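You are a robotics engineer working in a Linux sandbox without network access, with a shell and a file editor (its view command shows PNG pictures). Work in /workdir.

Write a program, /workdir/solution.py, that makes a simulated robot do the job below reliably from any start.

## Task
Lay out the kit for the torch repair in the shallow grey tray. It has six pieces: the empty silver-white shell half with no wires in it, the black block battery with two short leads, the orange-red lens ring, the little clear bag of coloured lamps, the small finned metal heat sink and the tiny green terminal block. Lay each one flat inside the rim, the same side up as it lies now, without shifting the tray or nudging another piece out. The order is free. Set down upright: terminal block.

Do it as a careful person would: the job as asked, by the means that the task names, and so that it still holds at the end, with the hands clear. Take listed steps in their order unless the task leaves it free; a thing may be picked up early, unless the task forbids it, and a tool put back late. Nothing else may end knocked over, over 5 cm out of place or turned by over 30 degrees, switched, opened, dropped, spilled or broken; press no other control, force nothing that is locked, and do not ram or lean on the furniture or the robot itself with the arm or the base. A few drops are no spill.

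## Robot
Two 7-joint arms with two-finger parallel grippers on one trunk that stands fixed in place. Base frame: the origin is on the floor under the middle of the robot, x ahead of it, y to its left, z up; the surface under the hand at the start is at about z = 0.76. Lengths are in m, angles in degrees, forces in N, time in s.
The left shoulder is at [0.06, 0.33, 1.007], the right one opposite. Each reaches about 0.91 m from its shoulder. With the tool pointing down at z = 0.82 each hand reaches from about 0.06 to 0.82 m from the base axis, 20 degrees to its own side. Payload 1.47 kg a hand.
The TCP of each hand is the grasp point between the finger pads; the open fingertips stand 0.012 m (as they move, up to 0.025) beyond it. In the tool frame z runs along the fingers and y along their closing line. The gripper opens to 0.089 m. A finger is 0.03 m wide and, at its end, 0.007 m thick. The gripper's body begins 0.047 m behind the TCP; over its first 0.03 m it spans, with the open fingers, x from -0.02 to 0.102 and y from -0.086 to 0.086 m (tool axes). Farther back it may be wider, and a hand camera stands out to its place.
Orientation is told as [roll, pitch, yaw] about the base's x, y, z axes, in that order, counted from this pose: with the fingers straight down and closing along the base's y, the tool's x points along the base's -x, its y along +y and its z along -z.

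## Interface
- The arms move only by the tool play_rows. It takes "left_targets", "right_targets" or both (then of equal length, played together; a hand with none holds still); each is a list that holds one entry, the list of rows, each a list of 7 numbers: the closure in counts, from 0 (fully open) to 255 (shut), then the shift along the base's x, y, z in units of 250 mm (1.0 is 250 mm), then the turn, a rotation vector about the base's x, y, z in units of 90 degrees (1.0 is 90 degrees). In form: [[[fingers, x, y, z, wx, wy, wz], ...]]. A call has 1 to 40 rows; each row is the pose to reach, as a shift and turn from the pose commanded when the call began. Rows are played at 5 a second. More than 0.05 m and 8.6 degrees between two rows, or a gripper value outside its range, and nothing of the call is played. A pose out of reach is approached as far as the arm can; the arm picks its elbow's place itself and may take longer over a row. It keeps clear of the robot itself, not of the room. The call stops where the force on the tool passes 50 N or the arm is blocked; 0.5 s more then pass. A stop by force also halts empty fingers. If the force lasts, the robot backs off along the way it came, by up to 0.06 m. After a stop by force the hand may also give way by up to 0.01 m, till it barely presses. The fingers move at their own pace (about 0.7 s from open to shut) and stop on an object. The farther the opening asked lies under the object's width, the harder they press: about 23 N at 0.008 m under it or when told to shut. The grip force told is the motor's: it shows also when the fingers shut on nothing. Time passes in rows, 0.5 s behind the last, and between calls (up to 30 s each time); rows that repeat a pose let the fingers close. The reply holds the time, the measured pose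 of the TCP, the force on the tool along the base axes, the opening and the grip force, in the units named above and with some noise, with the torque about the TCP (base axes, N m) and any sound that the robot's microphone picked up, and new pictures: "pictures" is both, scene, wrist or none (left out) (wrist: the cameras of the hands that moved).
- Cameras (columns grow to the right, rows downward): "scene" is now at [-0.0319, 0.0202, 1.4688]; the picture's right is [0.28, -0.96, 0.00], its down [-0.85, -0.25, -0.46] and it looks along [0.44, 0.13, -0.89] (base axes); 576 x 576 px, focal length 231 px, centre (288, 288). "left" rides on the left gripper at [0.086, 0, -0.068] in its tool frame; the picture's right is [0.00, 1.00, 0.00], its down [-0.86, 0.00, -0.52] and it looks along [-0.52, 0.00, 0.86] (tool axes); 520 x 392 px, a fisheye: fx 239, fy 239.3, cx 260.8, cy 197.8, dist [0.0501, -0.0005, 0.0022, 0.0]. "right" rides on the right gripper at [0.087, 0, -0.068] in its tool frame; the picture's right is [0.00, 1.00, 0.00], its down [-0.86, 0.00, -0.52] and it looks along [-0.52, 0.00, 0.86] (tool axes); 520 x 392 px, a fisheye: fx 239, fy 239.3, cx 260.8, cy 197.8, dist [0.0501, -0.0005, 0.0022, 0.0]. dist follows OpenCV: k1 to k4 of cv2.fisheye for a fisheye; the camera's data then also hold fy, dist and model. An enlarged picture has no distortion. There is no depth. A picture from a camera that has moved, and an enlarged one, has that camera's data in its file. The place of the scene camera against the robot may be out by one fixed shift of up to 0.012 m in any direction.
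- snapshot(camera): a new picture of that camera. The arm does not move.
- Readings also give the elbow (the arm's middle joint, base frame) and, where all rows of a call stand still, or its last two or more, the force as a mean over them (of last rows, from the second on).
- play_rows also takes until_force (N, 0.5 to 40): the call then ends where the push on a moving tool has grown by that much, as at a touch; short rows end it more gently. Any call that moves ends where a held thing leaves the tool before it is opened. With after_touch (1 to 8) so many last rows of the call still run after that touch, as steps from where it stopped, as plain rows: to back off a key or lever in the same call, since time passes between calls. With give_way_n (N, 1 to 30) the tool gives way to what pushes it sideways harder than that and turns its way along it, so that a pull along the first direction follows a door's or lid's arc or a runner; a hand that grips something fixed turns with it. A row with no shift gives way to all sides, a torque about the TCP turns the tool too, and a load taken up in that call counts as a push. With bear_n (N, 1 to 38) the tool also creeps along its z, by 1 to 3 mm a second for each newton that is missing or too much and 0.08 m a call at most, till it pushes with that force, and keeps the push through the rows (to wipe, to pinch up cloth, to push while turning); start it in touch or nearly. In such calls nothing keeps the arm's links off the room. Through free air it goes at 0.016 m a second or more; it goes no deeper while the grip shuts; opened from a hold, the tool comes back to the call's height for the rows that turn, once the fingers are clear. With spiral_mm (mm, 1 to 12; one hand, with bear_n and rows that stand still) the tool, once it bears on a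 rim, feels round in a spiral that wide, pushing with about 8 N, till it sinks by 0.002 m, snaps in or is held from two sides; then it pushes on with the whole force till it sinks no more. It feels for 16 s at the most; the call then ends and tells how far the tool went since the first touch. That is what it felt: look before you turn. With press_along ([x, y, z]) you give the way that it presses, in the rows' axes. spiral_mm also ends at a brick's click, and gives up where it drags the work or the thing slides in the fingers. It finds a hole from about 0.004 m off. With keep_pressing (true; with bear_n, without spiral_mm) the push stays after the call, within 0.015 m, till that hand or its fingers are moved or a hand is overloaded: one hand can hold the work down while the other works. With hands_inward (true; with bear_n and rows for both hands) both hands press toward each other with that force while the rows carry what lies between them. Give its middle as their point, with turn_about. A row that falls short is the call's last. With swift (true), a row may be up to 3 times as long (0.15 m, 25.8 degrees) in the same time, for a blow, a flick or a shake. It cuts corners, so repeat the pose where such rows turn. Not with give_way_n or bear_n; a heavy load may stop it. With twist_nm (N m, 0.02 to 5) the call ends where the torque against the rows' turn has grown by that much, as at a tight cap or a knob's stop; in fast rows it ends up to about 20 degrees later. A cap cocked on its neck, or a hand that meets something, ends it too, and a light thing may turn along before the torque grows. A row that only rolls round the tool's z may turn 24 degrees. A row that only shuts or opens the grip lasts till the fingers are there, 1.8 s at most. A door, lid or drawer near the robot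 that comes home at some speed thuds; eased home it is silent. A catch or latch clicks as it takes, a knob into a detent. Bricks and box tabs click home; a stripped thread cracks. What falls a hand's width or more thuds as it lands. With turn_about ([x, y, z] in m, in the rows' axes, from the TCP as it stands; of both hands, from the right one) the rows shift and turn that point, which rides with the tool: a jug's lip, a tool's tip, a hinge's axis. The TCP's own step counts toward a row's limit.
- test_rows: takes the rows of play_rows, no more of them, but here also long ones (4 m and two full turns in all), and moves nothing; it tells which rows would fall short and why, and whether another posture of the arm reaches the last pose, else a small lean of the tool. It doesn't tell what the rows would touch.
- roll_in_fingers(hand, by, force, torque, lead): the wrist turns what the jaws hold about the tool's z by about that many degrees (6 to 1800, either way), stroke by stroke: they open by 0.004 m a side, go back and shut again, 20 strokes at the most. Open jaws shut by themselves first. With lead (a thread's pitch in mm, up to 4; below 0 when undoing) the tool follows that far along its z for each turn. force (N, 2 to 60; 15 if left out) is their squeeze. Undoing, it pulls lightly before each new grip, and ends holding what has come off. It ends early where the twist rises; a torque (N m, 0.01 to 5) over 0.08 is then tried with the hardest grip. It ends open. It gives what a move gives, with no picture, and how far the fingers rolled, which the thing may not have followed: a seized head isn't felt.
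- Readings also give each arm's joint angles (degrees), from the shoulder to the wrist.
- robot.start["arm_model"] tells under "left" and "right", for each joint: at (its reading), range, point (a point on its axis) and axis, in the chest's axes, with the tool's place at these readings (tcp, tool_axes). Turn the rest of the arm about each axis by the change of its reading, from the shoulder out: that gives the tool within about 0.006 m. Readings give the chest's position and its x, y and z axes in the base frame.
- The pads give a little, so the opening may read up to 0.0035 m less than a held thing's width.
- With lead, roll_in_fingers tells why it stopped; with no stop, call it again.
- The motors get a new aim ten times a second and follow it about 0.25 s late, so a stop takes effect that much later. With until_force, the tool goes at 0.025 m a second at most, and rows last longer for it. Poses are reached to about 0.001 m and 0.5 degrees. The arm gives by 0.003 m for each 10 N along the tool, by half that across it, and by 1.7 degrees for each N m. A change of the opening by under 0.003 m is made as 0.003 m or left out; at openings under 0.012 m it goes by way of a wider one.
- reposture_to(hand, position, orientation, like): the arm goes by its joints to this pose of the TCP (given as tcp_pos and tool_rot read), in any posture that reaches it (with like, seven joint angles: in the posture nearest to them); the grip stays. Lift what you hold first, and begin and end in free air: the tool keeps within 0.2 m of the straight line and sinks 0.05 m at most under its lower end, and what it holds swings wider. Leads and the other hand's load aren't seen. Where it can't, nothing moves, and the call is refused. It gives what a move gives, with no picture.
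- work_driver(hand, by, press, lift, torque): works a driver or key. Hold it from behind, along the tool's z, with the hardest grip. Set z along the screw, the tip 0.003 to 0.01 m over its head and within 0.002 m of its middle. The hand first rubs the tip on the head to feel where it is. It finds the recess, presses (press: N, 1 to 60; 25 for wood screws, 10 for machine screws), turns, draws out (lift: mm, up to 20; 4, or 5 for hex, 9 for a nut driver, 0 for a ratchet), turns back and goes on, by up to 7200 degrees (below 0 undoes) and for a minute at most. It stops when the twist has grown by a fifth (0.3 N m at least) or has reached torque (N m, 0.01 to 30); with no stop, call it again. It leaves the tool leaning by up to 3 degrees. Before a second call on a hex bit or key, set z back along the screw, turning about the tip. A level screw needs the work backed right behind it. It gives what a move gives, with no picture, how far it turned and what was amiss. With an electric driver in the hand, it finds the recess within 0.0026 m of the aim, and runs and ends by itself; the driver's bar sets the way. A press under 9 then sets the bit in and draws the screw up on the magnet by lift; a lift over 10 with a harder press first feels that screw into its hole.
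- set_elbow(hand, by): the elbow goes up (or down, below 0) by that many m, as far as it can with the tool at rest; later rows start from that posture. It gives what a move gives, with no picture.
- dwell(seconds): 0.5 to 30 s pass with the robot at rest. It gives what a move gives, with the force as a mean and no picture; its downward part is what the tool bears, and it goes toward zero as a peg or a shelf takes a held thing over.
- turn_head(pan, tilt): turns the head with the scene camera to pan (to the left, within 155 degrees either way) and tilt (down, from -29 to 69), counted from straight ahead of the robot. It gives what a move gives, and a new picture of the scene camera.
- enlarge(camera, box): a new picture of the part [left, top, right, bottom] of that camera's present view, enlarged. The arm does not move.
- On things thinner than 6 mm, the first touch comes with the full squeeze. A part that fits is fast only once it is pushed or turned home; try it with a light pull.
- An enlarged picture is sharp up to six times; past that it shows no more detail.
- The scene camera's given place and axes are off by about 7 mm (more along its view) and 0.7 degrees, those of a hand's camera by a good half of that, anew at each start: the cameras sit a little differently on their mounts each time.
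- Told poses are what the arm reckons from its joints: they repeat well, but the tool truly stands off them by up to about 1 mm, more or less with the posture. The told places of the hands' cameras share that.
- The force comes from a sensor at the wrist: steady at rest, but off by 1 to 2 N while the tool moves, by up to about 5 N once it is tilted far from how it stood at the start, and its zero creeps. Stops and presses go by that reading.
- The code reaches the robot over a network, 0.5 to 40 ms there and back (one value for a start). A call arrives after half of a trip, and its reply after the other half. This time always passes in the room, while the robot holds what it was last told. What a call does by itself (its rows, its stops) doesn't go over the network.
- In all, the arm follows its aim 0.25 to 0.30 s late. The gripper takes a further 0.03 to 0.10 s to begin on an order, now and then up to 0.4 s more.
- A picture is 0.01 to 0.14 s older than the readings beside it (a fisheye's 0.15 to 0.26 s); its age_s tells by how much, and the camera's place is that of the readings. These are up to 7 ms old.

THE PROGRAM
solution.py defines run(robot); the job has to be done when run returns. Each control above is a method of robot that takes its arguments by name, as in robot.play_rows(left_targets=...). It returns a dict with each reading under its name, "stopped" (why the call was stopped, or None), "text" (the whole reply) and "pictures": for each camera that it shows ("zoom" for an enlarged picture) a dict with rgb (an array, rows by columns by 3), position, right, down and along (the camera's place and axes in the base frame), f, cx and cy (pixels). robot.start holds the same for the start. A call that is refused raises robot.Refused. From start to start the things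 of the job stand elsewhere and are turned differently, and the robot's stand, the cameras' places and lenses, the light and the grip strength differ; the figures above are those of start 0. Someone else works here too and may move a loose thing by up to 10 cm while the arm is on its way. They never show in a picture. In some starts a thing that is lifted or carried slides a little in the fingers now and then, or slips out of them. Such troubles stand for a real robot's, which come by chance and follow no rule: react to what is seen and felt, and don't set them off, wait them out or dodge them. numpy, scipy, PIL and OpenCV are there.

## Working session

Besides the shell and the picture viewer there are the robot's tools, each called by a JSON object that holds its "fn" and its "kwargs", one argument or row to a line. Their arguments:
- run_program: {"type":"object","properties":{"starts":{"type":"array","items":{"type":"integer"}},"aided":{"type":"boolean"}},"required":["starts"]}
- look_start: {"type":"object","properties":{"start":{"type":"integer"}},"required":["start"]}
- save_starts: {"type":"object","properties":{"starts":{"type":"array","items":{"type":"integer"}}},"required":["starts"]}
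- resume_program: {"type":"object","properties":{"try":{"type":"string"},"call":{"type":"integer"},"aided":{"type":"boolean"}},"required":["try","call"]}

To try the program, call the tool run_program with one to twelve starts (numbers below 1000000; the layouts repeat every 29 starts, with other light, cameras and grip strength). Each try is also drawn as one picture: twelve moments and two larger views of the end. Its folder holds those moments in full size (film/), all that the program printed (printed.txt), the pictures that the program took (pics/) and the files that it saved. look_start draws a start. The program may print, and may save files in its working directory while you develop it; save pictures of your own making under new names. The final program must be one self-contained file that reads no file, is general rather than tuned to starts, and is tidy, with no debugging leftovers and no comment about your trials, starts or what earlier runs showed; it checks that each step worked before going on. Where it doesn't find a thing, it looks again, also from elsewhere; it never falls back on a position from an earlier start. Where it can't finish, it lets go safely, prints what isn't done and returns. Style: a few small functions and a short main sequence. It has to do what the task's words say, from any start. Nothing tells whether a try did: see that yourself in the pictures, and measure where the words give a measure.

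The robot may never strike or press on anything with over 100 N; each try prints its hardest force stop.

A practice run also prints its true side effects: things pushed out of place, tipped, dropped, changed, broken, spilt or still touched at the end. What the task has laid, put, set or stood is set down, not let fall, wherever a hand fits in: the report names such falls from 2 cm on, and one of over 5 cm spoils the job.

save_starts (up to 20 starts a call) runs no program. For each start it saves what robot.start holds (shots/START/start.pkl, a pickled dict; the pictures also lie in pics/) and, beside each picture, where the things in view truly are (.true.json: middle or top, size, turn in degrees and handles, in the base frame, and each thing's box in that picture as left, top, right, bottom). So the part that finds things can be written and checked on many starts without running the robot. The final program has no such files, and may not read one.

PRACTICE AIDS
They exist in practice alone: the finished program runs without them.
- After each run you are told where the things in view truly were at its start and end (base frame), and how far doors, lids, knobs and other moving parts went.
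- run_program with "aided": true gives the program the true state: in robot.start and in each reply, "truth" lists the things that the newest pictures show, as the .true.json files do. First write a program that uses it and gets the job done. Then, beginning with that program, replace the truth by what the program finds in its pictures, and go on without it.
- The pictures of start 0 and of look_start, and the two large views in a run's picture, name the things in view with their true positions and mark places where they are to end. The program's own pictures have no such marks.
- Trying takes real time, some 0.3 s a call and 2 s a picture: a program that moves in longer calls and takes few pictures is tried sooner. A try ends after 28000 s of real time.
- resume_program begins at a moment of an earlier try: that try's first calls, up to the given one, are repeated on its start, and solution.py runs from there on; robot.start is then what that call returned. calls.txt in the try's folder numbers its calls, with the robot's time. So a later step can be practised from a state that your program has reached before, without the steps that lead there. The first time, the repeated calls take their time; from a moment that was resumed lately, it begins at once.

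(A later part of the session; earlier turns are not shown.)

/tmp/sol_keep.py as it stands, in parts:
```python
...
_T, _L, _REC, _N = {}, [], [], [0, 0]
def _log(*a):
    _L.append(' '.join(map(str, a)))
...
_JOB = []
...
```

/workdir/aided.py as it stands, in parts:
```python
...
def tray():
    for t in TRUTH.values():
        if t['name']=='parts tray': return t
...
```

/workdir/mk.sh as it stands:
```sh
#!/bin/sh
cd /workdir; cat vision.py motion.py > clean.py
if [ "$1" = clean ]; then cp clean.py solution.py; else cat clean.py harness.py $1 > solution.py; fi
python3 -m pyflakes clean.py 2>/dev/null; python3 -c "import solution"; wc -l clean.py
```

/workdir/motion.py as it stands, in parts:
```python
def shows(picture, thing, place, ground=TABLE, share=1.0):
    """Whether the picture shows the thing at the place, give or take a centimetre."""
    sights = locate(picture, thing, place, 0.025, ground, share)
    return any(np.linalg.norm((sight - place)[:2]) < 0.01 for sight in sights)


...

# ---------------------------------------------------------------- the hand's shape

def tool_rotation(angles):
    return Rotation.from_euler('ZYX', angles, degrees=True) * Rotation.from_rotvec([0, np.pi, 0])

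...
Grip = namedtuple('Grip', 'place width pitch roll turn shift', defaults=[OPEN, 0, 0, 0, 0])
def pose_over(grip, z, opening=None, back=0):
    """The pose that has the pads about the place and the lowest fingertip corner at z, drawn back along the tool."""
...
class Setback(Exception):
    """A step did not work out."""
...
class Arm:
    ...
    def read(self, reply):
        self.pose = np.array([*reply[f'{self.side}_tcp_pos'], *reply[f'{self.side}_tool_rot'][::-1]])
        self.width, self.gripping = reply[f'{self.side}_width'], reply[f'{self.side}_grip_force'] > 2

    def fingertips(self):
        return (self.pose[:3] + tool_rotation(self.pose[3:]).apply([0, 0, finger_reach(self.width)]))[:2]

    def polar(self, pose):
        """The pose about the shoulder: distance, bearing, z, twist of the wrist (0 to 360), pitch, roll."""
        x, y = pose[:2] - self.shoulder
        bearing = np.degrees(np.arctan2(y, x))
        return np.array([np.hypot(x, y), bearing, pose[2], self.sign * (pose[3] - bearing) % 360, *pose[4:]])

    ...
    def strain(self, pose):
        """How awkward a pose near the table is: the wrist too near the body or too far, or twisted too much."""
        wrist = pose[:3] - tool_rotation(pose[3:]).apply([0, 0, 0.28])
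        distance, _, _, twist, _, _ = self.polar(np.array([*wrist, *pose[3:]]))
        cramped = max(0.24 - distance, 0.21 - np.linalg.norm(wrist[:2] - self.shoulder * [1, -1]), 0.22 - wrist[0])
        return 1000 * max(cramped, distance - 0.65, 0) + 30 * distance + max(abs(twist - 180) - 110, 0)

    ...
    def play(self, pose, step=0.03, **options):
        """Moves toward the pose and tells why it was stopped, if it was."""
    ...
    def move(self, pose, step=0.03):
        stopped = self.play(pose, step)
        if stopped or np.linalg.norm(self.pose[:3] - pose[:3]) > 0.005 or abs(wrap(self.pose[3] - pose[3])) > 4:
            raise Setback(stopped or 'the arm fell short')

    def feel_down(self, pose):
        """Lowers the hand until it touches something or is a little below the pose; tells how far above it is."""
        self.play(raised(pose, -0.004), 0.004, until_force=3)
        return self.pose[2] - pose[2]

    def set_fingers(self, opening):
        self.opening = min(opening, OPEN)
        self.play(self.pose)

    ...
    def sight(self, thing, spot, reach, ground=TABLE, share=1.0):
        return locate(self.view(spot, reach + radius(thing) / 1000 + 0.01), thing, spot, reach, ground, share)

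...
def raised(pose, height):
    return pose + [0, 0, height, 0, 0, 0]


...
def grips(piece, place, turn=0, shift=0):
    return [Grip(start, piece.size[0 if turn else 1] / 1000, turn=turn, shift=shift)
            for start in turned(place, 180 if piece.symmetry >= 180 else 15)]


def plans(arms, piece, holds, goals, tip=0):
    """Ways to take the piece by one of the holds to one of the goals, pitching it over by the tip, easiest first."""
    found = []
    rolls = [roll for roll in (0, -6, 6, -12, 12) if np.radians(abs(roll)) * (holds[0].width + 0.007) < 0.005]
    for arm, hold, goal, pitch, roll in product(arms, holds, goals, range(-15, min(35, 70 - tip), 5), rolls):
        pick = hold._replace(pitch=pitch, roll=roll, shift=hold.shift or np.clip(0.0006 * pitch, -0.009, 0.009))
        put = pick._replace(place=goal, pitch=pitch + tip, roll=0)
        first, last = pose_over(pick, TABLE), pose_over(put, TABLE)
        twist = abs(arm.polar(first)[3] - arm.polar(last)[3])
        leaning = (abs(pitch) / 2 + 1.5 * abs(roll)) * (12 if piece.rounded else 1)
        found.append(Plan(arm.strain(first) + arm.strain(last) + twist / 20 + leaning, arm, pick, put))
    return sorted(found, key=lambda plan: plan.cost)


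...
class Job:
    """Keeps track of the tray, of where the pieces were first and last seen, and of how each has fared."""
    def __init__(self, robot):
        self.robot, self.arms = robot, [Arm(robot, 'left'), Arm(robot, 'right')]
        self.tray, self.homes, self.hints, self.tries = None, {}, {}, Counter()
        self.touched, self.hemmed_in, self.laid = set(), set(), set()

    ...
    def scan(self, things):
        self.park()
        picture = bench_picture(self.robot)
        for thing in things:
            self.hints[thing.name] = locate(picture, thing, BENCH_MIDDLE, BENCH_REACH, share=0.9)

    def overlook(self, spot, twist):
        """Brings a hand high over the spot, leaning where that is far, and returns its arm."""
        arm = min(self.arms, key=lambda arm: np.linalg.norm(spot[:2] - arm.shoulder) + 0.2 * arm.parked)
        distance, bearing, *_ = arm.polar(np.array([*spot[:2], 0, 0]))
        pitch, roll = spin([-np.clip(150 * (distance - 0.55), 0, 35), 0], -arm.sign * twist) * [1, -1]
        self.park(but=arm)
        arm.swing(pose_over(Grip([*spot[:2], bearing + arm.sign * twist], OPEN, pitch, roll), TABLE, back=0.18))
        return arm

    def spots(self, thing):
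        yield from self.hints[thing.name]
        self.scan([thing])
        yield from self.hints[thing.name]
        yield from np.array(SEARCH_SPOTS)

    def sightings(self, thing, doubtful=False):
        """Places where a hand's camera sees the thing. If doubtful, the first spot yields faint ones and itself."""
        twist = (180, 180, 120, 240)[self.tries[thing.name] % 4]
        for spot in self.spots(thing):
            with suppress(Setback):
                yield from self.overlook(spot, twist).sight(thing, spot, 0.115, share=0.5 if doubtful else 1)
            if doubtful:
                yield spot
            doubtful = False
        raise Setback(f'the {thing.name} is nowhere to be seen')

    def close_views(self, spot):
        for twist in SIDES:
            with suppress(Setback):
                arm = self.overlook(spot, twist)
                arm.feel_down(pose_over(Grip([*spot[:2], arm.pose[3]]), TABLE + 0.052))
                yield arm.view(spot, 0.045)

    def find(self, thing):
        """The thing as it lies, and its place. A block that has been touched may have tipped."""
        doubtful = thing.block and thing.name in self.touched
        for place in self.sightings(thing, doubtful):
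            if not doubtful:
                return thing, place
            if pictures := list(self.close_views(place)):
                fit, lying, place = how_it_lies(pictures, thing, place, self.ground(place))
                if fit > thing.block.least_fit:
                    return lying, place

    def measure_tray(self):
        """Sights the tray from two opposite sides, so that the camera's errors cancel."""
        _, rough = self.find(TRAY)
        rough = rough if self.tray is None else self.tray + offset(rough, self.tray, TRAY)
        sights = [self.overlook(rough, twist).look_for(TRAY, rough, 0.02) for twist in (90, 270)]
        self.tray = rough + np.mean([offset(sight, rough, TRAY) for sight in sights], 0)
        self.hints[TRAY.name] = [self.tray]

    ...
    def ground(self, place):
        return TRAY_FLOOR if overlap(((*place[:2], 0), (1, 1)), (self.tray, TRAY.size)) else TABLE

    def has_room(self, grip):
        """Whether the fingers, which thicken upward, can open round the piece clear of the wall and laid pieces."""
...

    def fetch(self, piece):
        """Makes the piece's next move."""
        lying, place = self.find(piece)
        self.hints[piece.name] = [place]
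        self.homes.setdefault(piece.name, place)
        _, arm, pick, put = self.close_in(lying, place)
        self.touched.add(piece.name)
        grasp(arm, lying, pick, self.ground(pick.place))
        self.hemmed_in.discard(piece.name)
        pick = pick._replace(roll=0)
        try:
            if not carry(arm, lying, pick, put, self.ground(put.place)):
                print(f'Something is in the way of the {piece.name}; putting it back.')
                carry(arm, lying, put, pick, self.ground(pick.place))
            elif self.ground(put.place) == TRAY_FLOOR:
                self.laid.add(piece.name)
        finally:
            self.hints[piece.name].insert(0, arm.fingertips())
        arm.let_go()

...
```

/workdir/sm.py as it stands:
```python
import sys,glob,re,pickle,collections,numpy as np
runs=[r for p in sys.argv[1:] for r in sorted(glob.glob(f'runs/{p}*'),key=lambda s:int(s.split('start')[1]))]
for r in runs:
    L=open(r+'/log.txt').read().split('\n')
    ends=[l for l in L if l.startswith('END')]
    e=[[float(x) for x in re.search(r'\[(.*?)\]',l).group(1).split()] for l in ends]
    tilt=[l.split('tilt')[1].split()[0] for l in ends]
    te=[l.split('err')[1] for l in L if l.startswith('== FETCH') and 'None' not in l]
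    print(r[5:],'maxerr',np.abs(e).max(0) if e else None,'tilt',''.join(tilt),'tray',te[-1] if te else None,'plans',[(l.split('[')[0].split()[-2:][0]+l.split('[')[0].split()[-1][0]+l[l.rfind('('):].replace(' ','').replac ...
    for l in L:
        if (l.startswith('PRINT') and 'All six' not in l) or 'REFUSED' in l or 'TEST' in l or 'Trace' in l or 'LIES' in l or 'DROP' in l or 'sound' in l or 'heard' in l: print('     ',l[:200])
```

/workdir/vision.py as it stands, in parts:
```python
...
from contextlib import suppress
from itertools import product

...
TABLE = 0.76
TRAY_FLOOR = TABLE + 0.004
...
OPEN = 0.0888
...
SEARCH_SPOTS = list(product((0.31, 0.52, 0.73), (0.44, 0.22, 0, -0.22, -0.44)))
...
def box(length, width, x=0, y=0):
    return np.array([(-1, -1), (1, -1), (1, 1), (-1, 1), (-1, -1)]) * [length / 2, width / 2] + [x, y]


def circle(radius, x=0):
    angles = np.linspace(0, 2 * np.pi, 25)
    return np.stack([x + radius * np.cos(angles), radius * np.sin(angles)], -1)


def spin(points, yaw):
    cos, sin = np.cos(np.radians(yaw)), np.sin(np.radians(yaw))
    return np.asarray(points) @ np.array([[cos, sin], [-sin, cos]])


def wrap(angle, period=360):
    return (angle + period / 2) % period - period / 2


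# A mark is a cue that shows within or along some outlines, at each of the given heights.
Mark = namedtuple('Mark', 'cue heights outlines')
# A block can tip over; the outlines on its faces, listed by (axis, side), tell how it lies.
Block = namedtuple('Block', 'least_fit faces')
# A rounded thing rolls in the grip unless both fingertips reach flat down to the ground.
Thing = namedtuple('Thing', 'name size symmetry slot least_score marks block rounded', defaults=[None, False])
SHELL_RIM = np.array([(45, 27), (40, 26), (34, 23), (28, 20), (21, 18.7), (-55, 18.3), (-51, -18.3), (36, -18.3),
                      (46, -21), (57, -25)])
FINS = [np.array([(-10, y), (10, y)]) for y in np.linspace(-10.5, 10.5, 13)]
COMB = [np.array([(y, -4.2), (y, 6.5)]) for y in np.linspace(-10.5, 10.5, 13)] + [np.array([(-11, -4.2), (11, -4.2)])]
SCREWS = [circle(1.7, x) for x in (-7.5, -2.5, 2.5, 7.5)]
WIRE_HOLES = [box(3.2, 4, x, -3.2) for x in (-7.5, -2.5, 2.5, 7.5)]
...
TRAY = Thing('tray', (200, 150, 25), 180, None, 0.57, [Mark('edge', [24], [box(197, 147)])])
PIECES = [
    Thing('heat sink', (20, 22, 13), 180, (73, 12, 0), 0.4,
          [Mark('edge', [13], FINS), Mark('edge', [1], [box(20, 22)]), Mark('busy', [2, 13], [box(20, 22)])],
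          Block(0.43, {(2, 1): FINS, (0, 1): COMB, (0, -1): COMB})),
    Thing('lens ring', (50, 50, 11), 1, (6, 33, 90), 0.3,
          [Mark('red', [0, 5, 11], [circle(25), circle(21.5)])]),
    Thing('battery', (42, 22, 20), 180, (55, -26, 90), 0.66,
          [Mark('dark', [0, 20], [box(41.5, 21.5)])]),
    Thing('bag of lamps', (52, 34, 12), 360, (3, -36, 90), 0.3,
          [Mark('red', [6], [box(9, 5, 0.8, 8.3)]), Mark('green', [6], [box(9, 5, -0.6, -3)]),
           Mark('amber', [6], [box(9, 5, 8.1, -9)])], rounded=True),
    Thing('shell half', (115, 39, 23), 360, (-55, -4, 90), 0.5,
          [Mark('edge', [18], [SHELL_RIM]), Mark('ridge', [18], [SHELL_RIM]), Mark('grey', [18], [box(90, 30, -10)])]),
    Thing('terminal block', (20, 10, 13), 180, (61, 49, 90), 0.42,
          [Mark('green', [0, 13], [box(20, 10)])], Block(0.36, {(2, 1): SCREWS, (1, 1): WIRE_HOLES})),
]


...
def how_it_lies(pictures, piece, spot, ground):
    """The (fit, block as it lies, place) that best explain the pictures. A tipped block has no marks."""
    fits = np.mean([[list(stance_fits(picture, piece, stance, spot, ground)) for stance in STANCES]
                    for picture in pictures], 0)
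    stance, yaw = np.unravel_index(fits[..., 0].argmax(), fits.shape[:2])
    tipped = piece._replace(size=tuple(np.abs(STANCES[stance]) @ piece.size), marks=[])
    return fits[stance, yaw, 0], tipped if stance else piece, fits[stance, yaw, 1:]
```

```bash
cd /workdir && python3 - <<'EOF'
v=open('vision.py').read(); m=open('motion.py').read()
def rep(s,a,b):
    assert s.count(a)==1,(s.count(a),a); return s.replace(a,b)
v=rep(v,"from itertools import product","from itertools import chain, product")
v=rep(v,"""# A block can tip over; the outlines on its faces, listed by (axis, side), tell how it lies.
Block = namedtuple('Block', 'least_fit faces')""","""# A block can tip over. Its blob shows however it lies; the outlines on its faces, by (axis, side), tell how.
Block = namedtuple('Block', 'blob least_fit faces')""")
a=v.index("PIECES = ["); b=v.index("]\n\n\n# ------",a)
v=v[:a]+"""PIECES = [
    Thing('heat sink', (20, 22, 13), 180, (73, 12, 0), 0.4,
          [Mark('edge', [13], FINS), Mark('edge', [1], [box(20, 22)]), Mark('busy', [2, 13], [box(20, 22)])],
          Block(Mark('busy', [8], [circle(17)]), 0.43, {(2, 1): FINS, (0, 1): COMB, (0, -1): COMB})),
    Thing('terminal block', (20, 10, 13), 180, (61, 49, 90), 0.42,
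          [Mark('green', [0, 13], [box(20, 10)])],
          Block(Mark('green', [5], [circle(9)]), 0.36, {(2, 1): SCREWS, (1, 1): WIRE_HOLES})),
    Thing('battery', (42, 22, 20), 180, (55, -26, 90), 0.66,
          [Mark('dark', [0, 20], [box(41.5, 21.5)])]),
    Thing('bag of lamps', (52, 34, 12), 360, (3, -36, 90), 0.3,
          [Mark('red', [6], [box(9, 5, 0.8, 8.3)]), Mark('green', [6], [box(9, 5, -0.6, -3)]),
           Mark('amber', [6], [box(9, 5, 8.1, -9)])], rounded=True),
    Thing('lens ring', (50, 50, 11), 1, (6, 33, 90), 0.3,
          [Mark('red', [0, 5, 11], [circle(25), circle(21.5)])]),
    Thing('shell half', (115, 39, 23), 360, (-55, -4, 90), 0.5,
          [Mark('edge', [18], [SHELL_RIM]), Mark('ridge', [18], [SHELL_RIM]), Mark('grey', [18], [box(90, 30, -10)])]),
"""+v[b:]
v=rep(v,'''def wrap(angle, period=360):
    return (angle + period / 2) % period - period / 2
''','''def wrap(angle, period=360):
    return (angle + period / 2) % period - period / 2


def apart(one, other):
    return np.linalg.norm(np.subtract(one[:2], other[:2]))
''')
m=rep(m,"np.linalg.norm((sight - place)[:2]) < 0.01","apart(sight, place) < 0.01")
m=rep(m,"np.linalg.norm(wrist[:2] - self.shoulder * [1, -1])","apart(wrist, self.shoulder * [1, -1])")
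m=rep(m,"np.linalg.norm(spot[:2] - arm.shoulder)","apart(spot, arm.shoulder)")
m=rep(m,"""        self.tray, self.homes, self.hints, self.tries = None, {}, {}, Counter()
        self.touched, self.hemmed_in, self.laid = set(), set(), set()""","""        self.tray, self.homes, self.hints, self.touched = None, {}, {}, {}
        self.tries, self.hemmed_in, self.laid = Counter(), set(), set()""")
a=m.index("    def spots(self, thing):"); b=m.index("    def close_views")
m=m[:a]+'''    def spots(self, thing):
        """Where to look: where the thing last was, then where a new scan shows it, then all over the bench."""
        yield from self.hints[thing.name]
        self.scan([thing])
        yield from self.hints[thing.name]
        yield from np.array(SEARCH_SPOTS)
        raise Setback(f'the {thing.name} is nowhere to be seen')

    def sightings(self, thing, spots, share=1.0):
        twist = (180, 180, 120, 240)[self.tries[thing.name] % 4]
        for spot in spots:
            with suppress(Setback):
                yield from self.overlook(spot, twist).sight(thing, spot, 0.115, share=share)

'''+m[b:]
a=m.index("        doubtful = thing.block and"); b=m.index("    def measure_tray")
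m=m[:a]+'''        sightings = self.sightings(thing, self.spots(thing))
        if not thing.block or thing.name not in self.touched:
            return thing, next(sightings)
        spot = self.touched[thing.name]
        blobs = self.sightings(thing._replace(marks=[thing.block.blob], symmetry=1), [spot], share=0.5)
        for place in chain(sorted(blobs, key=lambda blob: apart(blob, spot)), [spot], sightings):
            if pictures := list(self.close_views(place)):
                fit, lying, place = how_it_lies(pictures, thing, place, self.ground(place))
                if fit > thing.block.least_fit:
                    return lying, place

'''+m[b:]
m=rep(m,"        self.touched.add(piece.name)\n","        self.touched[piece.name] = pick.place\n")
m=rep(m,"            self.hints[piece.name].insert(0, arm.fingertips())\n","            self.touched[piece.name] = arm.fingertips()\n            self.hints[piece.name].insert(0, arm.fingertips())\n")
m=rep(m,"""        twist = abs(arm.polar(first)[3] - arm.polar(last)[3])
""","""        travel = 30 * apart(first, last) + abs(arm.polar(first)[3] - arm.polar(last)[3]) / 20
""")
m=rep(m,"twist / 20 + leaning","travel + leaning")
m=rep(m,'''    def fetch(self, piece):
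        """Makes the piece's next move."""
        lying, place = self.find(piece)
        self.hints[piece.name] = [place]
        self.homes.setdefault(piece.name, place)
''','''    def slide(self, piece, place):
        """Draws a cornered piece along by its top, under the shut fingers, to where there is room to grasp it."""
        goals = [place + [x, y, 0] for x, y in product(np.linspace(-0.05, 0.05, 11), repeat=2)]
        free = [goal for goal in goals
                if self.ground(goal) == self.ground(place) and self.has_room(grips(piece, goal)[0])]
        if not free:
            raise Setback('there is no room for the fingers')
        step, top = np.mean(free, 0) - place, self.ground(place) + piece.size[2] / 1000
        arm = self.overlook(place, 180)
        tips = Grip([*(place + 0.008 * step / np.linalg.norm(step))[:2], arm.pose[3] + wrap(place[2] - arm.pose[3], 180)], 0)
        arm.set_fingers(0)
        arm.move(pose_over(tips, TABLE + 0.048))
        if abs(arm.feel_down(pose_over(tips, top))) < 0.003:
            arm.play(arm.pose + [*step, 0, 0, 0], 0.003, bear_n=2)
        self.touched[piece.name] = arm.fingertips()
        arm.move(raised(arm.pose, 0.04), 0.012)
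        arm.set_fingers(OPEN)

    def fetch(self, piece):
        """Makes the piece's next move."""
        lying, place = self.find(piece)
        self.hints[piece.name] = [place]
        self.homes.setdefault(piece.name, place)
        if not any(map(self.has_room, grips(lying, place))):
            return self.slide(lying, place)
''')
open('vision.py','w').write(v); open('motion.py','w').write(m)
EOF
cat > x4.py <<'EOF'

# ---- experiment: set pieces into tray corners / along walls on purpose, to practise sliding
_DROPS = Counter()
_CASES = {0: {'heat sink': ((80, -56, 10), 0), 'terminal block': ((-84, 60, 30), 0), 'battery': ((-10, -57, 5), 0)},
          1: {'heat sink': ((84, 56, 0), 70), 'terminal block': ((0, 63, 0), 0), 'bag of lamps': ((-40, 51, 0), 0)}}
_carry = carry
def carry(arm, piece, pick, put, ground):
    job = _JOB[0]
    case = _CASES[_WHICH(job)].get(piece.name)
    if not case or _DROPS[piece.name] or ground != TRAY_FLOOR:
        return _carry(arm, piece, pick, put, ground)
    _DROPS[piece.name] += 1
    (x, y, yaw), tip = case
    goal = job.tray + [*spin([x, y], job.tray[2]) / 1000, yaw]
    goal[2] = put.place[2] + wrap(goal[2] - put.place[2], 180)
    arm.move(pose_over(pick, TABLE + .042), .012)
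    arm.move(pose_over(Grip(goal, pick.width), TABLE + .042), .025)
    arm.feel_down(pose_over(Grip(goal, pick.width), TABLE + .004))
    arm.set_fingers(pick.width + .012); arm.move(raised(arm.pose, .03)); job.robot.dwell(seconds=1); job.robot.snapshot(camera=arm.side)
    t = _T[piece.name]; c = np.array(t['centre'][:2])
    _log('   DROP', piece.name, 'in tray', (spin(c - job.tray[:2], -job.tray[2]) * 1000).round(), wrap(t['yaw'] - job.tray[2], 180), 'tilt', t['tilt'], t['foot_top_z'])
    raise Setback('dropped for practice')
_WHICH = lambda job: int(job.tray[1] < .06)
_slide = Job.slide
def _s(self, piece, place):
    f = lambda: (lambda t: ((spin(np.array(t['centre'][:2]) - self.tray[:2], -self.tray[2]) * 1000).round(), round(wrap(t['yaw'] - self.tray[2], 180)), t['tilt'], t['foot_top_z']))(_T[piece.name])
    a = f(); _slide(self, piece, place); self.robot.dwell(seconds=.5); self.robot.snapshot(camera='left'); self.robot.snapshot(camera='right')
    _log('   DROP SLID', piece.name, a, '->', f())
Job.slide = _s
TRIES = 6
EOF
./mk.sh x4.py
```

```text
745 clean.py
```

{"fn": "run_program", "kwargs": {
  "starts": [0,27],
  "aided": true
}}

```text
start 0: the program ran to its end; ended at 801 s after 578 calls; force stops 0; side effects: none; picture: runs/024_start0/film.png
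truly, at the start (base frame, m): lens ring middle [0.73, 0.087, 0.765], turned -90.0 degrees; parts tray top [0.313, 0.11, 0.764], turned 149.0 degrees; upper torch shell middle [0.342, 0.412, 0.771], turned 29.0 degrees; torch battery middle [0.376, -0.217, 0.77], turned 51.0 degrees; small parts bag middle [0.246, -0.231, 0.766], turned -59.0 degrees; used heat sink middle [0.304, -0.044, 0.766], turned 59.0 degrees; terminal block middle [0.376, -0.05, 0.766], turned -5.0 degrees; parts tray middle [0.313, 0.11, 0.772], turned 149.0 degrees; block battery middle [0.505, -0.229, 0.768], turned 82.0 degrees; torch reflector middle [0.611, 0.093, 0.777], turned -58.0 degrees; red clip jaw middle [0.63, 0.171, 0.767], turned to -0.0 degrees (shut 0.0, open 14.0); stylus middle [0.52, -0.051, 0.764], turned 75.0 degrees; phone middle [0.601, 0.286, 0.764], turned -78.0 degrees; volume knob middle [0.558, 0.364, 0.771], turned to 70.0 degrees (shut 0.0, open 270.0); circuit board middle [0.605, -0.145, 0.767], turned -84.0 degrees; bass knob middle [0.554, 0.383, 0.771], turned to -0.0 degrees (shut -135.0, open 135.0)
truly, at the end (base frame, m): lens ring middle [0.334, 0.134, 0.769], turned -178.0 degrees; parts tray top [0.316, 0.109, 0.764], turned 149.0 degrees; upper torch shell middle [0.262, 0.138, 0.775], turned 60.0 degrees; torch battery middle [0.344, 0.072, 0.774], turned 59.0 degrees; small parts bag middle [0.298, 0.08, 0.77], turned -30.0 degrees; used heat sink middle [0.385, 0.083, 0.77], turned 59.0 degrees; terminal block middle [0.276, 0.195, 0.77], turned 11.0 degrees; torch tail cap middle [0.57, 0.57, 0.844], turned -90.0 degrees; pocket torch switch middle [0.555, 0.57, 0.802], slid to -0.0 (shut 0.0, open 0.006); pocket torch middle [0.57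, 0.57, 0.798], turned -90.0 degrees; screw jar lid middle [0.66, -0.77, 0.979], turned -90.0 degrees; red probe lead middle [0.557, -0.448, 0.766]; screw jar middle [0.66, -0.77, 0.939], turned -90.0 degrees; cell tester sliding contact middle [0.59, 0.745, 0.79], slid to 0.0 (shut 0.0, open 0.012); treble knob middle [0.549, 0.402, 0.771], turned to 50.0 degrees (shut -135.0, open 135.0); cell tester middle [0.61, 0.705, 0.776], turned -90.0 degrees
truly, parts that move: red clip jaw turns from 0 (shut) to 14 (open) degrees: -0 at the start, -0 to -0 on the way, -0 at the end; volume knob turns from 0 (shut) to 270 (open) degrees: 70 at the start, 70 to 70 on the way, 70 at the end; bass knob turns from -135 (shut) to 135 (open) degrees: -0 at the start, -0 to -0 on the way, -0 at the end; pocket torch switch slides from 0 (shut) to 6 (open) mm: -0 at the start, -0 to -0 on the way, -0 at the end; cell tester sliding contact slides from 0 (shut) to 12 (open) mm: 0 at the start, 0 to 0 on the way, 0 at the end; treble knob turns from -135 (shut) to 135 (open) degrees: 50 at the start, 50 to 50 on the way, 50 at the end; phone power button slides from 0 (shut) to 0 (open) mm: -0 at the start, -0 to -0 on the way, -0 at the end; small black clip jaw turns from 0 (shut) to 14 (open) degrees: -0 at the start, -0 to -0 on the way, -0 at the end
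Setback with the heat sink: dropped for practice
Setback with the terminal block: dropped for practice
Setback with the battery: dropped for practice
Not laid in the tray: terminal block.

start 27: the program ran to its end; ended at 509 s after 387 calls; force stops 0; side effects: none; picture: runs/024_start27/film.png
truly, at the start (base frame, m): lens ring middle [0.73, 0.037, 0.765], turned -90.0 degrees; parts tray top [0.327, 0.024, 0.764], turned -180.0 degrees; upper torch shell middle [0.261, 0.267, 0.771], turned -153.0 degrees; torch battery middle [0.44, -0.149, 0.77], turned 59.0 degrees; small parts bag middle [0.442, -0.344, 0.766], turned 12.0 degrees; used heat sink middle [0.237, -0.249, 0.766], turned -128.0 degrees; terminal block middle [0.454, -0.289, 0.766], turned 82.0 degrees; block battery middle [0.505, -0.279, 0.768], turned 82.0 degrees; phone middle [0.601, 0.236, 0.764], turned -78.0 degrees; red probe middle [0.562, -0.316, 0.765], turned 90.0 degrees; volume knob middle [0.558, 0.314, 0.771], turned to 70.0 degrees (shut 0.0, open 270.0); circuit board middle [0.605, -0.195, 0.767], turned -84.0 degrees; glass fuse middle [0.506, -0.36, 0.763], turned -75.0 degrees; red clip jaw middle [0.63, 0.121, 0.767], turned to -0.0 degrees (shut 0.0, open 14.0); bass knob middle [0.554, 0.333, 0.771], turned to -0.0 degrees (shut -135.0, open 135.0); stylus middle [0.52, -0.101, 0.764], turned 75.0 degrees
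truly, at the end (base frame, m): lens ring middle [0.322, -0.009, 0.769], turned -136.0 degrees; parts tray top [0.329, 0.022, 0.764], turned -180.0 degrees; upper torch shell middle [0.38, 0.027, 0.775], turned 89.0 degrees; torch battery middle [0.264, 0.056, 0.774], turned 90.0 degrees; small parts bag middle [0.324, 0.057, 0.77], turned -180.0 degrees; used heat sink middle [0.256, 0.011, 0.77], turned -90.0 degrees; terminal block middle [0.267, -0.027, 0.77], turned 90.0 degrees; torch tail cap middle [0.57, 0.52, 0.844], turned -90.0 degrees; pocket torch switch middle [0.555, 0.52, 0.802], slid to -0.0 (shut 0.0, open 0.006); pocket torch middle [0.57, 0.52, 0.798], turned -90.0 degrees; red probe lead middle [0.557, -0.498, 0.766]; cell tester sliding contact middle [0.59, 0.695, 0.79], slid to 0.0 (shut 0.0, open 0.012); cell tester middle [0.61, 0.655, 0.776], turned -90.0 degrees; rechargeable cell middle [0.555, 0.792, 0.771], turned -91.0 degrees; glass fuse middle [0.506, -0.36, 0.763], turned -75.0 degrees; screw jar lid middle [0.66, -0.82, 0.979], turned -90.0 degrees
truly, parts that move: volume knob turns from 0 (shut) to 270 (open) degrees: 70 at the start, 70 to 70 on the way, 70 at the end; red clip jaw turns from 0 (shut) to 14 (open) degrees: -0 at the start, -0 to -0 on the way, -0 at the end; bass knob turns from -135 (shut) to 135 (open) degrees: -0 at the start, -0 to -0 on the way, -0 at the end; pocket torch switch slides from 0 (shut) to 6 (open) mm: -0 at the start, -0 to -0 on the way, -0 at the end; cell tester sliding contact slides from 0 (shut) to 12 (open) mm: 0 at the start, 0 to 0 on the way, 0 at the end; multimeter dial turns from -60 (shut) to 60 (open) degrees: -60 at the start, -60 to -60 on the way, -60 at the end; torch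 slide switch slides from 0 (shut) to 4 (open) mm: 0 at the start, 0 to 0 on the way, 0 at the end; treble knob turns from -135 (shut) to 135 (open) degrees: 50 at the start, 50 to 50 on the way, 50 at the end
Setback with the heat sink: dropped for practice
Setback with the terminal block: stopped in row 5 (right hand): the held thing left the tool; the commanded pose is now the measured one
Setback with the bag of lamps: dropped for practice
All six pieces lie in the tray.
```

```bash
cd /workdir && python3 sm.py 024; grep -n -B9 "SLID" runs/024_start0/log.txt | cut -c1-170 | head -60
```

```text
024_start0 maxerr [139.6   4.1  48. ] tilt 000000 tray  [-2.7  2.3  0.2] plans ['31l', '25l', '34l', '35r', '27l', '38l', '53l(15,0)', '30l']
         DROP heat sink in tray [ 86. -54.] 86.79224085134814 tilt 0 [0.764, 0.777]
      PRINT Setback with the heat sink: dropped for practice
         LIES pic30 heat sink 3 fit 0.82 [20 22 13] up truth 0 [0.764, 0.777] spot off [ 0. -1.] err [-2.  2.] yaw 324.0 56.0
         DROP SLID heat sink (array([ 86., -54.]), 87, 0, [0.764, 0.777]) -> (array([ 55., -24.]), 87, 0, [0.764, 0.777])
         LIES pic42 heat sink 3 fit 0.83 [20 22 13] up truth 0 [0.764, 0.777] spot off [-1. -0.] err [-1. -0.] yaw 324.0 56.0
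         DROP terminal block in tray [-79.  55.] 39.79224085134814 tilt 0 [0.764, 0.777]
      PRINT Setback with the terminal block: dropped for practice
         LIES pic63 terminal block 3 fit 0.51 [20 10 13] up truth 0 [0.764, 0.777] spot off [-2.  1.] err [-0. -1.] yaw 192.0 9.0
         DROP SLID terminal block (array([-79.,  55.]), 40, 0, [0.764, 0.777]) -> (array([-78.,  54.]), 41, 0, [0.764, 0.777])
         LIES pic75 terminal block 3 fit 0.51 [20 10 13] up truth 0 [0.764, 0.777] spot off [0. 1.] err [-1.  0.] yaw 192.0 10.0
         DROP SLID terminal block (array([-78.,  54.]), 41, 0, [0.764, 0.777]) -> (array([-77.,  55.]), 41, 0, [0.764, 0.777])
         LIES pic87 terminal block 3 fit 0.51 [20 10 13] up truth 0 [0.764, 0.777] spot off [3. 2.] err [-1. -1.] yaw 192.0 10.0
         DROP SLID terminal block (array([-77.,  55.]), 41, 0, [0.764, 0.777]) -> (array([-77.,  54.]), 42, 0, [0.764, 0.777])
         LIES pic99 terminal block 3 fit 0.53 [20 10 13] up truth 0 [0.764, 0.777] spot off [3. 3.] err [-1. -1.] yaw 192.0 11.0
         DROP SLID terminal block (array([-77.,  54.]), 42, 0, [0.764, 0.777]) -> (array([-76.,  53.]), 42, 0, [0.764, 0.777])
         LIES pic111 terminal block 3 fit 0.52 [20 10 13] up truth 0 [0.764, 0.777] spot off [4. 4.] err [-0.  0.] yaw 192.0 11.0
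         DROP SLID terminal block (array([-76.,  53.]), 42, 0, [0.764, 0.777]) -> (array([-75.,  54.]), 42, 0, [0.764, 0.777])
         DROP battery in tray [ -2. -44.] 13.79224085134814 tilt 0 [0.764, 0.784]
      PRINT Setback with the battery: dropped for practice
         DROP SLID battery (array([ -2., -44.]), 14, 0, [0.764, 0.784]) -> (array([ -1., -37.]), 13, 0, [0.764, 0.784])
         DROP SLID battery (array([ -1., -37.]), 13, 0, [0.764, 0.784]) -> (array([ -1., -15.]), 13, 0, [0.764, 0.784])
      493 reposture_to REFUSED it found no way there; nothing moved {'hand': 'left', 'position': [0.2464, -0.2324, 0.9521676133225794], 'orientation': [0.0, 0.0, 32.277287041312036], 'like': [71.66290894616
      494 TEST left hand would fall short: row 9 (row 9: the arm would meet the other arm; short by 0.019 m and 2.0 degrees; no clear posture reaches the last pose from here; it does with the tool turned by
      PRINT Not laid in the tray: terminal block.
024_start27 maxerr [2.1 2.  1. ] tilt 000000 tray  [-1.8  1.3  0. ] plans ['42r(-10,6)', '24l', '35r', '32r', '34r', '42r', '31l', '53l(20,0)', '39l(-10,0)']
         DROP heat sink in tray [71. 52.] -82.0 tilt 0 [0.764, 0.777]
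      PRINT Setback with the heat sink: dropped for practice
         LIES pic32 heat sink 3 fit 0.87 [20 22 13] up truth 0 [0.764, 0.777] spot off [-13. -15.] err [-0. -0.] yaw 186.0 -82.0
         DROP SLID heat sink (array([71., 52.]), -82, 0, [0.764, 0.777]) -> (array([47., 18.]), -82, 0, [0.764, 0.777])
         LIES pic44 heat sink 3 fit 0.95 [20 22 13] up truth 0 [0.764, 0.777] spot off [0. 3.] err [0. 0.] yaw 186.0 -82.0
      PRINT Setback with the terminal block: stopped in row 5 (right hand): the held thing left the tool; the commanded pose is now the measured one
         LIES pic64 terminal block 3 fit 0.61 [20 10 13] up truth 0 [0.76, 0.773] spot off [1. 3.] err [-0.  0.] yaw 246.0 65.0
         DROP bag of lamps in tray [-42.  48.] 86.0 tilt 0 [0.764, 0.776]
      PRINT Setback with the bag of lamps: dropped for practice
         DROP SLID bag of lamps (array([-42.,  48.]), 86, 0, [0.764, 0.776]) -> (array([-32.,  14.]), 86, 0, [0.764, 0.776])
54-   LIES pic30 heat sink 3 fit 0.82 [20 22 13] up truth 0 [0.764, 0.777] spot off [ 0. -1.] err [-2.  2.] yaw 324.0 56.0
55-77 play l 5  [0.3588, 0.0207, 0.9403] [0.1, 0.0, -105.9] 0.0884 0.0 [0.0, 0.4, 0.1] [38, -6, 8, 128, 1, 58, 119] 114.4 
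56-78 repo l 0  [0.3563, 0.0228, 0.9522] [-0.3, 0.0, 134.2] 0.0884 0.0 [-0.1, 0.1, 0.2] [42, -7, 4, 127, 0, 60, 0] 117.5 
57-79 play l 1  [0.3562, 0.0228, 0.9521] [-0.3, 0.0, 134.2] 0.0 19.0 [-0.2, 0.1, 0.3] [42, -7, 4, 127, 0, 60, 0] 118.9 
58-80 play l 4  [0.3545, 0.0308, 0.8327] [0.4, 0.1, 143.9] 0.0 18.5 [0.1, 0.0, 0.2] [41, 3, 5, 138, 0, 39, 9] 120.3 
59-81 play l 9 F [0.3552, 0.0297, 0.8014] [0.0, 0.0, 143.8] 0.0 18.3 [-0.2, 0.3, 0.6] [41, 8, 5, 139, -1, 34, 10] 122.8 stopped in row 9 (left hand): the force on the too
60-82 play l 15  [0.3448, 0.0706, 0.8015] [0.0, 0.1, 143.9] 0.0 16.7 [0.3, -0.4, 2.8] [39, 2, 4, 146, 0, 32, 6] 126.4 
61-83 play l 4  [0.3446, 0.0711, 0.8411] [0.0, 0.0, 143.8] 0.0 18.9 [0.1, 0.3, 0.4] [38, -4, 4, 145, 0, 40, 6] 127.7 
62-84 play l 1  [0.3447, 0.0709, 0.841] [0.0, 0.0, 143.8] 0.0888 0.0 [0.0, 0.3, 0.3] [38, -4, 4, 145, 0, 40, 6] 129.1 
63:   DROP SLID heat sink (array([ 86., -54.]), 87, 0, [0.764, 0.777]) -> (array([ 55., -24.]), 87, 0, [0.764, 0.777])
--
141-   LIES pic63 terminal block 3 fit 0.51 [20 10 13] up truth 0 [0.764, 0.777] spot off [-2.  1.] err [-0. -1.] yaw 192.0 9.0
142-196 play l 4  [0.2719, 0.2008, 0.9394] [-0.1, -0.3, -91.3] 0.0888 0.0 [0.1, 0.0, 0.7] [6, -49, 22, 158, 18, 70, 103] 283.4 
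143-197 repo l 0  [0.2735, 0.1982, 0.9518] [-0.2, -0.1, 148.2] 0.0888 0.0 [-0.3, 0.3, 0.5] [5, -49, 23, 156, 18, 72, -17] 286.5 
144-198 play l 1  [0.2735, 0.1982, 0.9519] [-0.2, -0.1, 148.2] 0.0 18.4 [-0.3, 0.1, 0.4] [5, -49, 23, 156, 18, 72, -17] 288.1 
145-199 play l 6  [0.276, 0.191, 0.8328] [0.1, 0.0, -167.9] 0.0 18.4 [-0.5, 0.7, 0.4] [-3, -38, 42, 168, 34, 48, 20] 289.9 
146-200 play l 9 F [0.2766, 0.1906, 0.8012] [0.2, 0.0, -168.0] 0.0 18.9 [-0.3, 0.3, 1.7] [-5, -30, 46, 169, 36, 38, 20] 292.5 stopped in row 9 (left hand): the force on t
147-201 play l 16  [0.2928, 0.1474, 0.7945] [0.2, 0.0, -168.0] 0.0 18.8 [-0.2, 0.1, 0.5] [-10, -20, 55, 163, 31, 33, 28] 296.3 
148-202 play l 4  [0.2926, 0.148, 0.8347] [0.2, 0.1, -168.0] 0.0 18.2 [-0.2, 0.2, 0.5] [-6, -30, 48, 161, 32, 44, 26] 297.6 
149-203 play l 1  [0.2927, 0.1479, 0.8347] [0.2, 0.0, -168.0] 0.0884 0.0 [-0.2, 0.1, 0.5] [-6, -29, 48, 161, 32, 44, 26] 299.0 
150:   DROP SLID terminal block (array([-79.,  55.]), 40, 0, [0.764, 0.777]) -> (array([-78.,  54.]), 41, 0, [0.764, 0.777])
--
169-   LIES pic75 terminal block 3 fit 0.51 [20 10 13] up truth 0 [0.764, 0.777] spot off [0. 1.] err [-1.  0.] yaw 192.0 10.0
170-236 play l 4  [0.2741, 0.1991, 0.9398] [0.1, 0.0, -91.5] 0.0884 0.0 [-0.3, 0.4, 0.6] [6, -49, 22, 158, 17, 69, 104] 350.6 
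171-237 repo l 0  [0.2735, 0.1981, 0.9528] [-0.2, 0.0, 148.3] 0.0884 0.1 [-0.3, 0.2, 0.6] [5, -50, 23, 156, 18, 72, -17] 353.8 
172-238 play l 1  [0.2724, 0.1981, 0.9524] [-0.2, 0.1, 148.3] 0.0 18.8 [-0.2, 0.3, 1.2] [5, -50, 23, 156, 18, 72, -17] 355.1 
173-239 play l 6  [0.2765, 0.1906, 0.8326] [0.0, 0.0, -168.0] 0.0 18.3 [-0.1, 0.2, 1.0] [-4, -38, 43, 167, 34, 48, 20] 357.0 
174-240 play l 9 F [0.2761, 0.1905, 0.8013] [0.1, 0.0, -168.1] 0.0 18.7 [0.0, 0.1, 1.6] [-5, -30, 47, 169, 36, 38, 20] 359.6 stopped in row 9 (left hand): the force on th
175-241 play l 16  [0.2921, 0.1479, 0.7967] [0.1, 0.0, -168.1] 0.0 18.1 [-0.3, 0.3, 0.9] [-10, -20, 55, 163, 31, 34, 28] 363.3 
176-242 play l 4  [0.2917, 0.1484, 0.8375] [0.1, 0.1, -168.1] 0.0 18.9 [-0.3, 0.3, 0.7] [-6, -30, 48, 161, 32, 45, 26] 364.7 
177-243 play l 1  [0.2922, 0.148, 0.8372] [0.1, 0.0, -168.1] 0.0884 0.0 [-0.4, 0.3, 0.8] [-6, -30, 48, 160, 32, 45, 26] 366.3 
178:   DROP SLID terminal block (array([-78.,  54.]), 41, 0, [0.764, 0.777]) -> (array([-77.,  55.]), 41, 0, [0.764, 0.777])
--
197-   LIES pic87 terminal block 3 fit 0.51 [20 10 13] up truth 0 [0.764, 0.777] spot off [3. 2.] err [-1. -1.] yaw 192.0 10.0
198-276 play l 4  [0.2769, 0.2006, 0.9401] [0.2, -0.1, -90.8] 0.0884 0.0 [-0.2, 0.1, 1.1] [6, -48, 22, 158, 17, 69, 104] 416.8 
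199-277 repo l 0  [0.2747, 0.1974, 0.9527] [-0.2, 0.0, 148.4] 0.0884 0.2 [-0.5, 0.2, 1.0] [5, -49, 23, 156, 18, 72, -17] 419.9 
200-278 play l 1  [0.2746, 0.1975, 0.9525] [-0.2, 0.0, 148.4] 0.0 17.9 [-0.6, 0.0, 1.0] [5, -49, 23, 156, 18, 72, -17] 421.3 
201-279 play l 6  [0.2757, 0.1903, 0.8323] [0.1, 0.0, -168.2] 0.0 18.9 [-0.3, 0.0, 1.1] [-4, -38, 43, 168, 35, 48, 20] 423.2 
202-280 play l 9 F [0.2776, 0.1894, 0.8014] [0.2, 0.0, -168.2] 0.0 18.7 [-0.1, 0.3, 2.0] [-5, -30, 47, 169, 36, 38, 20] 425.8 stopped in row 9 (left hand): the force on t
203-281 play l 16  [0.2939, 0.1473, 0.7978] [0.2, 0.0, -168.2] 0.0 17.9 [-0.2, 0.2, 0.9] [-10, -20, 55, 162, 31, 34, 28] 429.6 
204-282 play l 4  [0.2935, 0.1469, 0.838] [0.2, 0.0, -168.2] 0.0 18.5 [-0.5, 0.3, 0.9] [-6, -30, 48, 160, 32, 45, 26] 430.9 
205-283 play l 1  [0.2936, 0.1468, 0.8379] [0.2, 0.0, -168.2] 0.0888 0.1 [-0.4, 0.3, 0.8] [-6, -30, 48, 160, 32, 45, 26] 432.3 
206:   DROP SLID terminal block (array([-77.,  55.]), 41, 0, [0.764, 0.777]) -> (array([-77.,  54.]), 42, 0, [0.764, 0.777])
--
225-   LIES pic99 terminal block 3 fit 0.53 [20 10 13] up truth 0 [0.764, 0.777] spot off [3. 3.] err [-1. -1.] yaw 192.0 11.0
226-316 play l 5  [0.2776, 0.2, 0.9401] [0.1, -0.4, -90.7] 0.0888 0.1 [-0.3, 0.0, 0.4] [7, -48, 21, 158, 17, 69, 104] 482.9 
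227-317 repo l 0  [0.2746, 0.1966, 0.9523] [0.0, 0.1, 148.0] 0.0888 0.0 [-0.4, 0.3, 0.5] [5, -49, 23, 156, 18, 72, -18] 486.0 
228-318 play l 1  [0.2746, 0.1966, 0.9522] [0.0, 0.1, 148.0] 0.0 18.5 [-0.4, 0.3, 0.5] [5, -49, 23, 156, 18, 72, -18] 487.4 
229-319 play l 6  [0.2764, 0.1896, 0.8324] [-0.1, -0.4, -167.8] 0.0 18.8 [-0.5, 0.0, 0.4] [-3, -37, 42, 167, 34, 48, 21] 489.2 
230-320 play l 9 F [0.278, 0.1879, 0.8012] [0.1, 0.2, -168.0] 0.0 18.2 [-0.5, 0.2, 1.5] [-6, -29, 48, 169, 36, 38, 20] 491.7 stopped in row 9 (left hand): the force on th
231-321 play l 15  [0.2933, 0.1479, 0.7936] [0.1, 0.2, -168.1] 0.0 18.5 [-0.3, 0.0, 0.5] [-11, -20, 56, 163, 31, 32, 28] 495.3 
232-322 play l 4  [0.2923, 0.148, 0.8342] [0.1, 0.2, -168.0] 0.0 18.9 [-0.2, 0.1, 0.6] [-6, -30, 49, 161, 32, 44, 26] 496.6 
233-323 play l 1  [0.2925, 0.148, 0.834] [0.1, 0.3, -168.1] 0.0884 0.0 [-0.4, 0.1, 0.6] [-6, -30, 49, 161, 32, 44, 26] 498.0 
234:   DROP SLID terminal block (array([-77.,  54.]), 42, 0, [0.764, 0.777]) -> (array([-76.,  53.]), 42, 0, [0.764, 0.777])
--
253-   LIES pic111 terminal block 3 fit 0.52 [20 10 13] up truth 0 [0.764, 0.777] spot off [4. 4.] err [-0.  0.] yaw 192.0 11.0
254-356 play l 5  [0.2787, 0.2003, 0.9407] [0.3, -0.1, -90.5] 0.0884 0.1 [-0.6, 0.4, 0.2] [0, -50, 27, 157, 21, 70, 100] 549.5 
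255-357 repo l 0  [0.2745, 0.1962, 0.9522] [0.0, 0.0, 148.1] 0.0884 0.1 [-0.3, 0.3, 0.8] [5, -49, 23, 156, 18, 72, -18] 552.6 
256-358 play l 1  [0.2745, 0.1962, 0.9522] [0.0, 0.0, 148.1] 0.0 16.0 [-0.3, 0.3, 0.7] [5, -49, 23, 156, 18, 72, -17] 553.9 
257-359 play l 6  [0.2773, 0.1887, 0.8326] [0.1, 0.1, -168.0] 0.0 16.0 [-0.5, 0.4, 1.1] [-3, -37, 42, 167, 34, 47, 21] 555.7 
```

```bash
cd /workdir && grep -hE "FETCH|SLID|DROP" runs/024_start0/log.txt runs/024_start27/log.txt | cut -c1-130
```

```text
== FETCH heat sink tray [  0.3133   0.1113 329.2078] err [0.3 1.3 0.2]
   DROP heat sink in tray [ 86. -54.] 86.79224085134814 tilt 0 [0.764, 0.777]
== FETCH heat sink tray [  0.3133   0.1113 329.2078] err [0.3 1.3 0.2]
   DROP SLID heat sink (array([ 86., -54.]), 87, 0, [0.764, 0.777]) -> (array([ 55., -24.]), 87, 0, [0.764, 0.777])
== FETCH heat sink tray [  0.3133   0.1113 329.2078] err [0.3 1.3 0.2]
== FETCH terminal block tray [  0.3133   0.1113 329.2078] err [-0.7  2.3  0.2]
   DROP terminal block in tray [-79.  55.] 39.79224085134814 tilt 0 [0.764, 0.777]
== FETCH terminal block tray [  0.3133   0.1113 329.2078] err [-1.7  2.3  0.2]
   DROP SLID terminal block (array([-79.,  55.]), 40, 0, [0.764, 0.777]) -> (array([-78.,  54.]), 41, 0, [0.764, 0.777])
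== FETCH terminal block tray [  0.3133   0.1113 329.2078] err [-1.7  2.3  0.2]
   DROP SLID terminal block (array([-78.,  54.]), 41, 0, [0.764, 0.777]) -> (array([-77.,  55.]), 41, 0, [0.764, 0.777])
== FETCH terminal block tray [  0.3133   0.1113 329.2078] err [-1.7  2.3  0.2]
   DROP SLID terminal block (array([-77.,  55.]), 41, 0, [0.764, 0.777]) -> (array([-77.,  54.]), 42, 0, [0.764, 0.777])
== FETCH terminal block tray [  0.3133   0.1113 329.2078] err [-1.7  2.3  0.2]
   DROP SLID terminal block (array([-77.,  54.]), 42, 0, [0.764, 0.777]) -> (array([-76.,  53.]), 42, 0, [0.764, 0.777])
== FETCH terminal block tray [  0.3133   0.1113 329.2078] err [-2.7  2.3  0.2]
   DROP SLID terminal block (array([-76.,  53.]), 42, 0, [0.764, 0.777]) -> (array([-75.,  54.]), 42, 0, [0.764, 0.777])
== FETCH battery tray [  0.3133   0.1113 329.2078] err [-2.7  2.3  0.2]
   DROP battery in tray [ -2. -44.] 13.79224085134814 tilt 0 [0.764, 0.784]
== FETCH battery tray [  0.3133   0.1113 329.2078] err [-2.7  2.3  0.2]
   DROP SLID battery (array([ -2., -44.]), 14, 0, [0.764, 0.784]) -> (array([ -1., -37.]), 13, 0, [0.764, 0.784])
== FETCH battery tray [  0.3133   0.1113 329.2078] err [-2.7  2.3  0.2]
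   DROP SLID battery (array([ -1., -37.]), 13, 0, [0.764, 0.784]) -> (array([ -1., -15.]), 13, 0, [0.764, 0.784])
== FETCH battery tray [  0.3133   0.1113 329.2078] err [-2.7  2.3  0.2]
== FETCH bag of lamps tray [  0.3133   0.1113 329.2078] err [-2.7  2.3  0.2]
== FETCH lens ring tray [  0.3133   0.1113 329.2078] err [-2.7  2.3  0.2]
== FETCH shell half tray [  0.3133   0.1113 329.2078] err [-2.7  2.3  0.2]
== FETCH heat sink tray [  0.3272   0.0233 180.    ] err [ 0.2 -0.7  0. ]
   DROP heat sink in tray [71. 52.] -82.0 tilt 0 [0.764, 0.777]
== FETCH heat sink tray [  0.3272   0.0233 180.    ] err [ 0.2 -1.7  0. ]
   DROP SLID heat sink (array([71., 52.]), -82, 0, [0.764, 0.777]) -> (array([47., 18.]), -82, 0, [0.764, 0.777])
== FETCH heat sink tray [  0.3272   0.0233 180.    ] err [ 0.2 -1.7  0. ]
== FETCH terminal block tray [  0.3272   0.0233 180.    ] err [-0.8 -0.7  0. ]
== FETCH terminal block tray [  0.3272   0.0233 180.    ] err [-0.8 -0.7  0. ]
== FETCH battery tray [  0.3272   0.0233 180.    ] err [-0.8 -0.7  0. ]
== FETCH bag of lamps tray [  0.3272   0.0233 180.    ] err [-0.8 -0.7  0. ]
   DROP bag of lamps in tray [-42.  48.] 86.0 tilt 0 [0.764, 0.776]
== FETCH bag of lamps tray [  0.3272   0.0233 180.    ] err [-1.8  0.3  0. ]
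   DROP SLID bag of lamps (array([-42.,  48.]), 86, 0, [0.764, 0.776]) -> (array([-32.,  14.]), 86, 0, [0.764, 0.776])
== FETCH bag of lamps tray [  0.3272   0.0233 180.    ] err [-1.8  0.3  0. ]
== FETCH lens ring tray [  0.3272   0.0233 180.    ] err [-1.8  1.3  0. ]
== FETCH shell half tray [  0.3272   0.0233 180.    ] err [-1.8  1.3  0. ]
```

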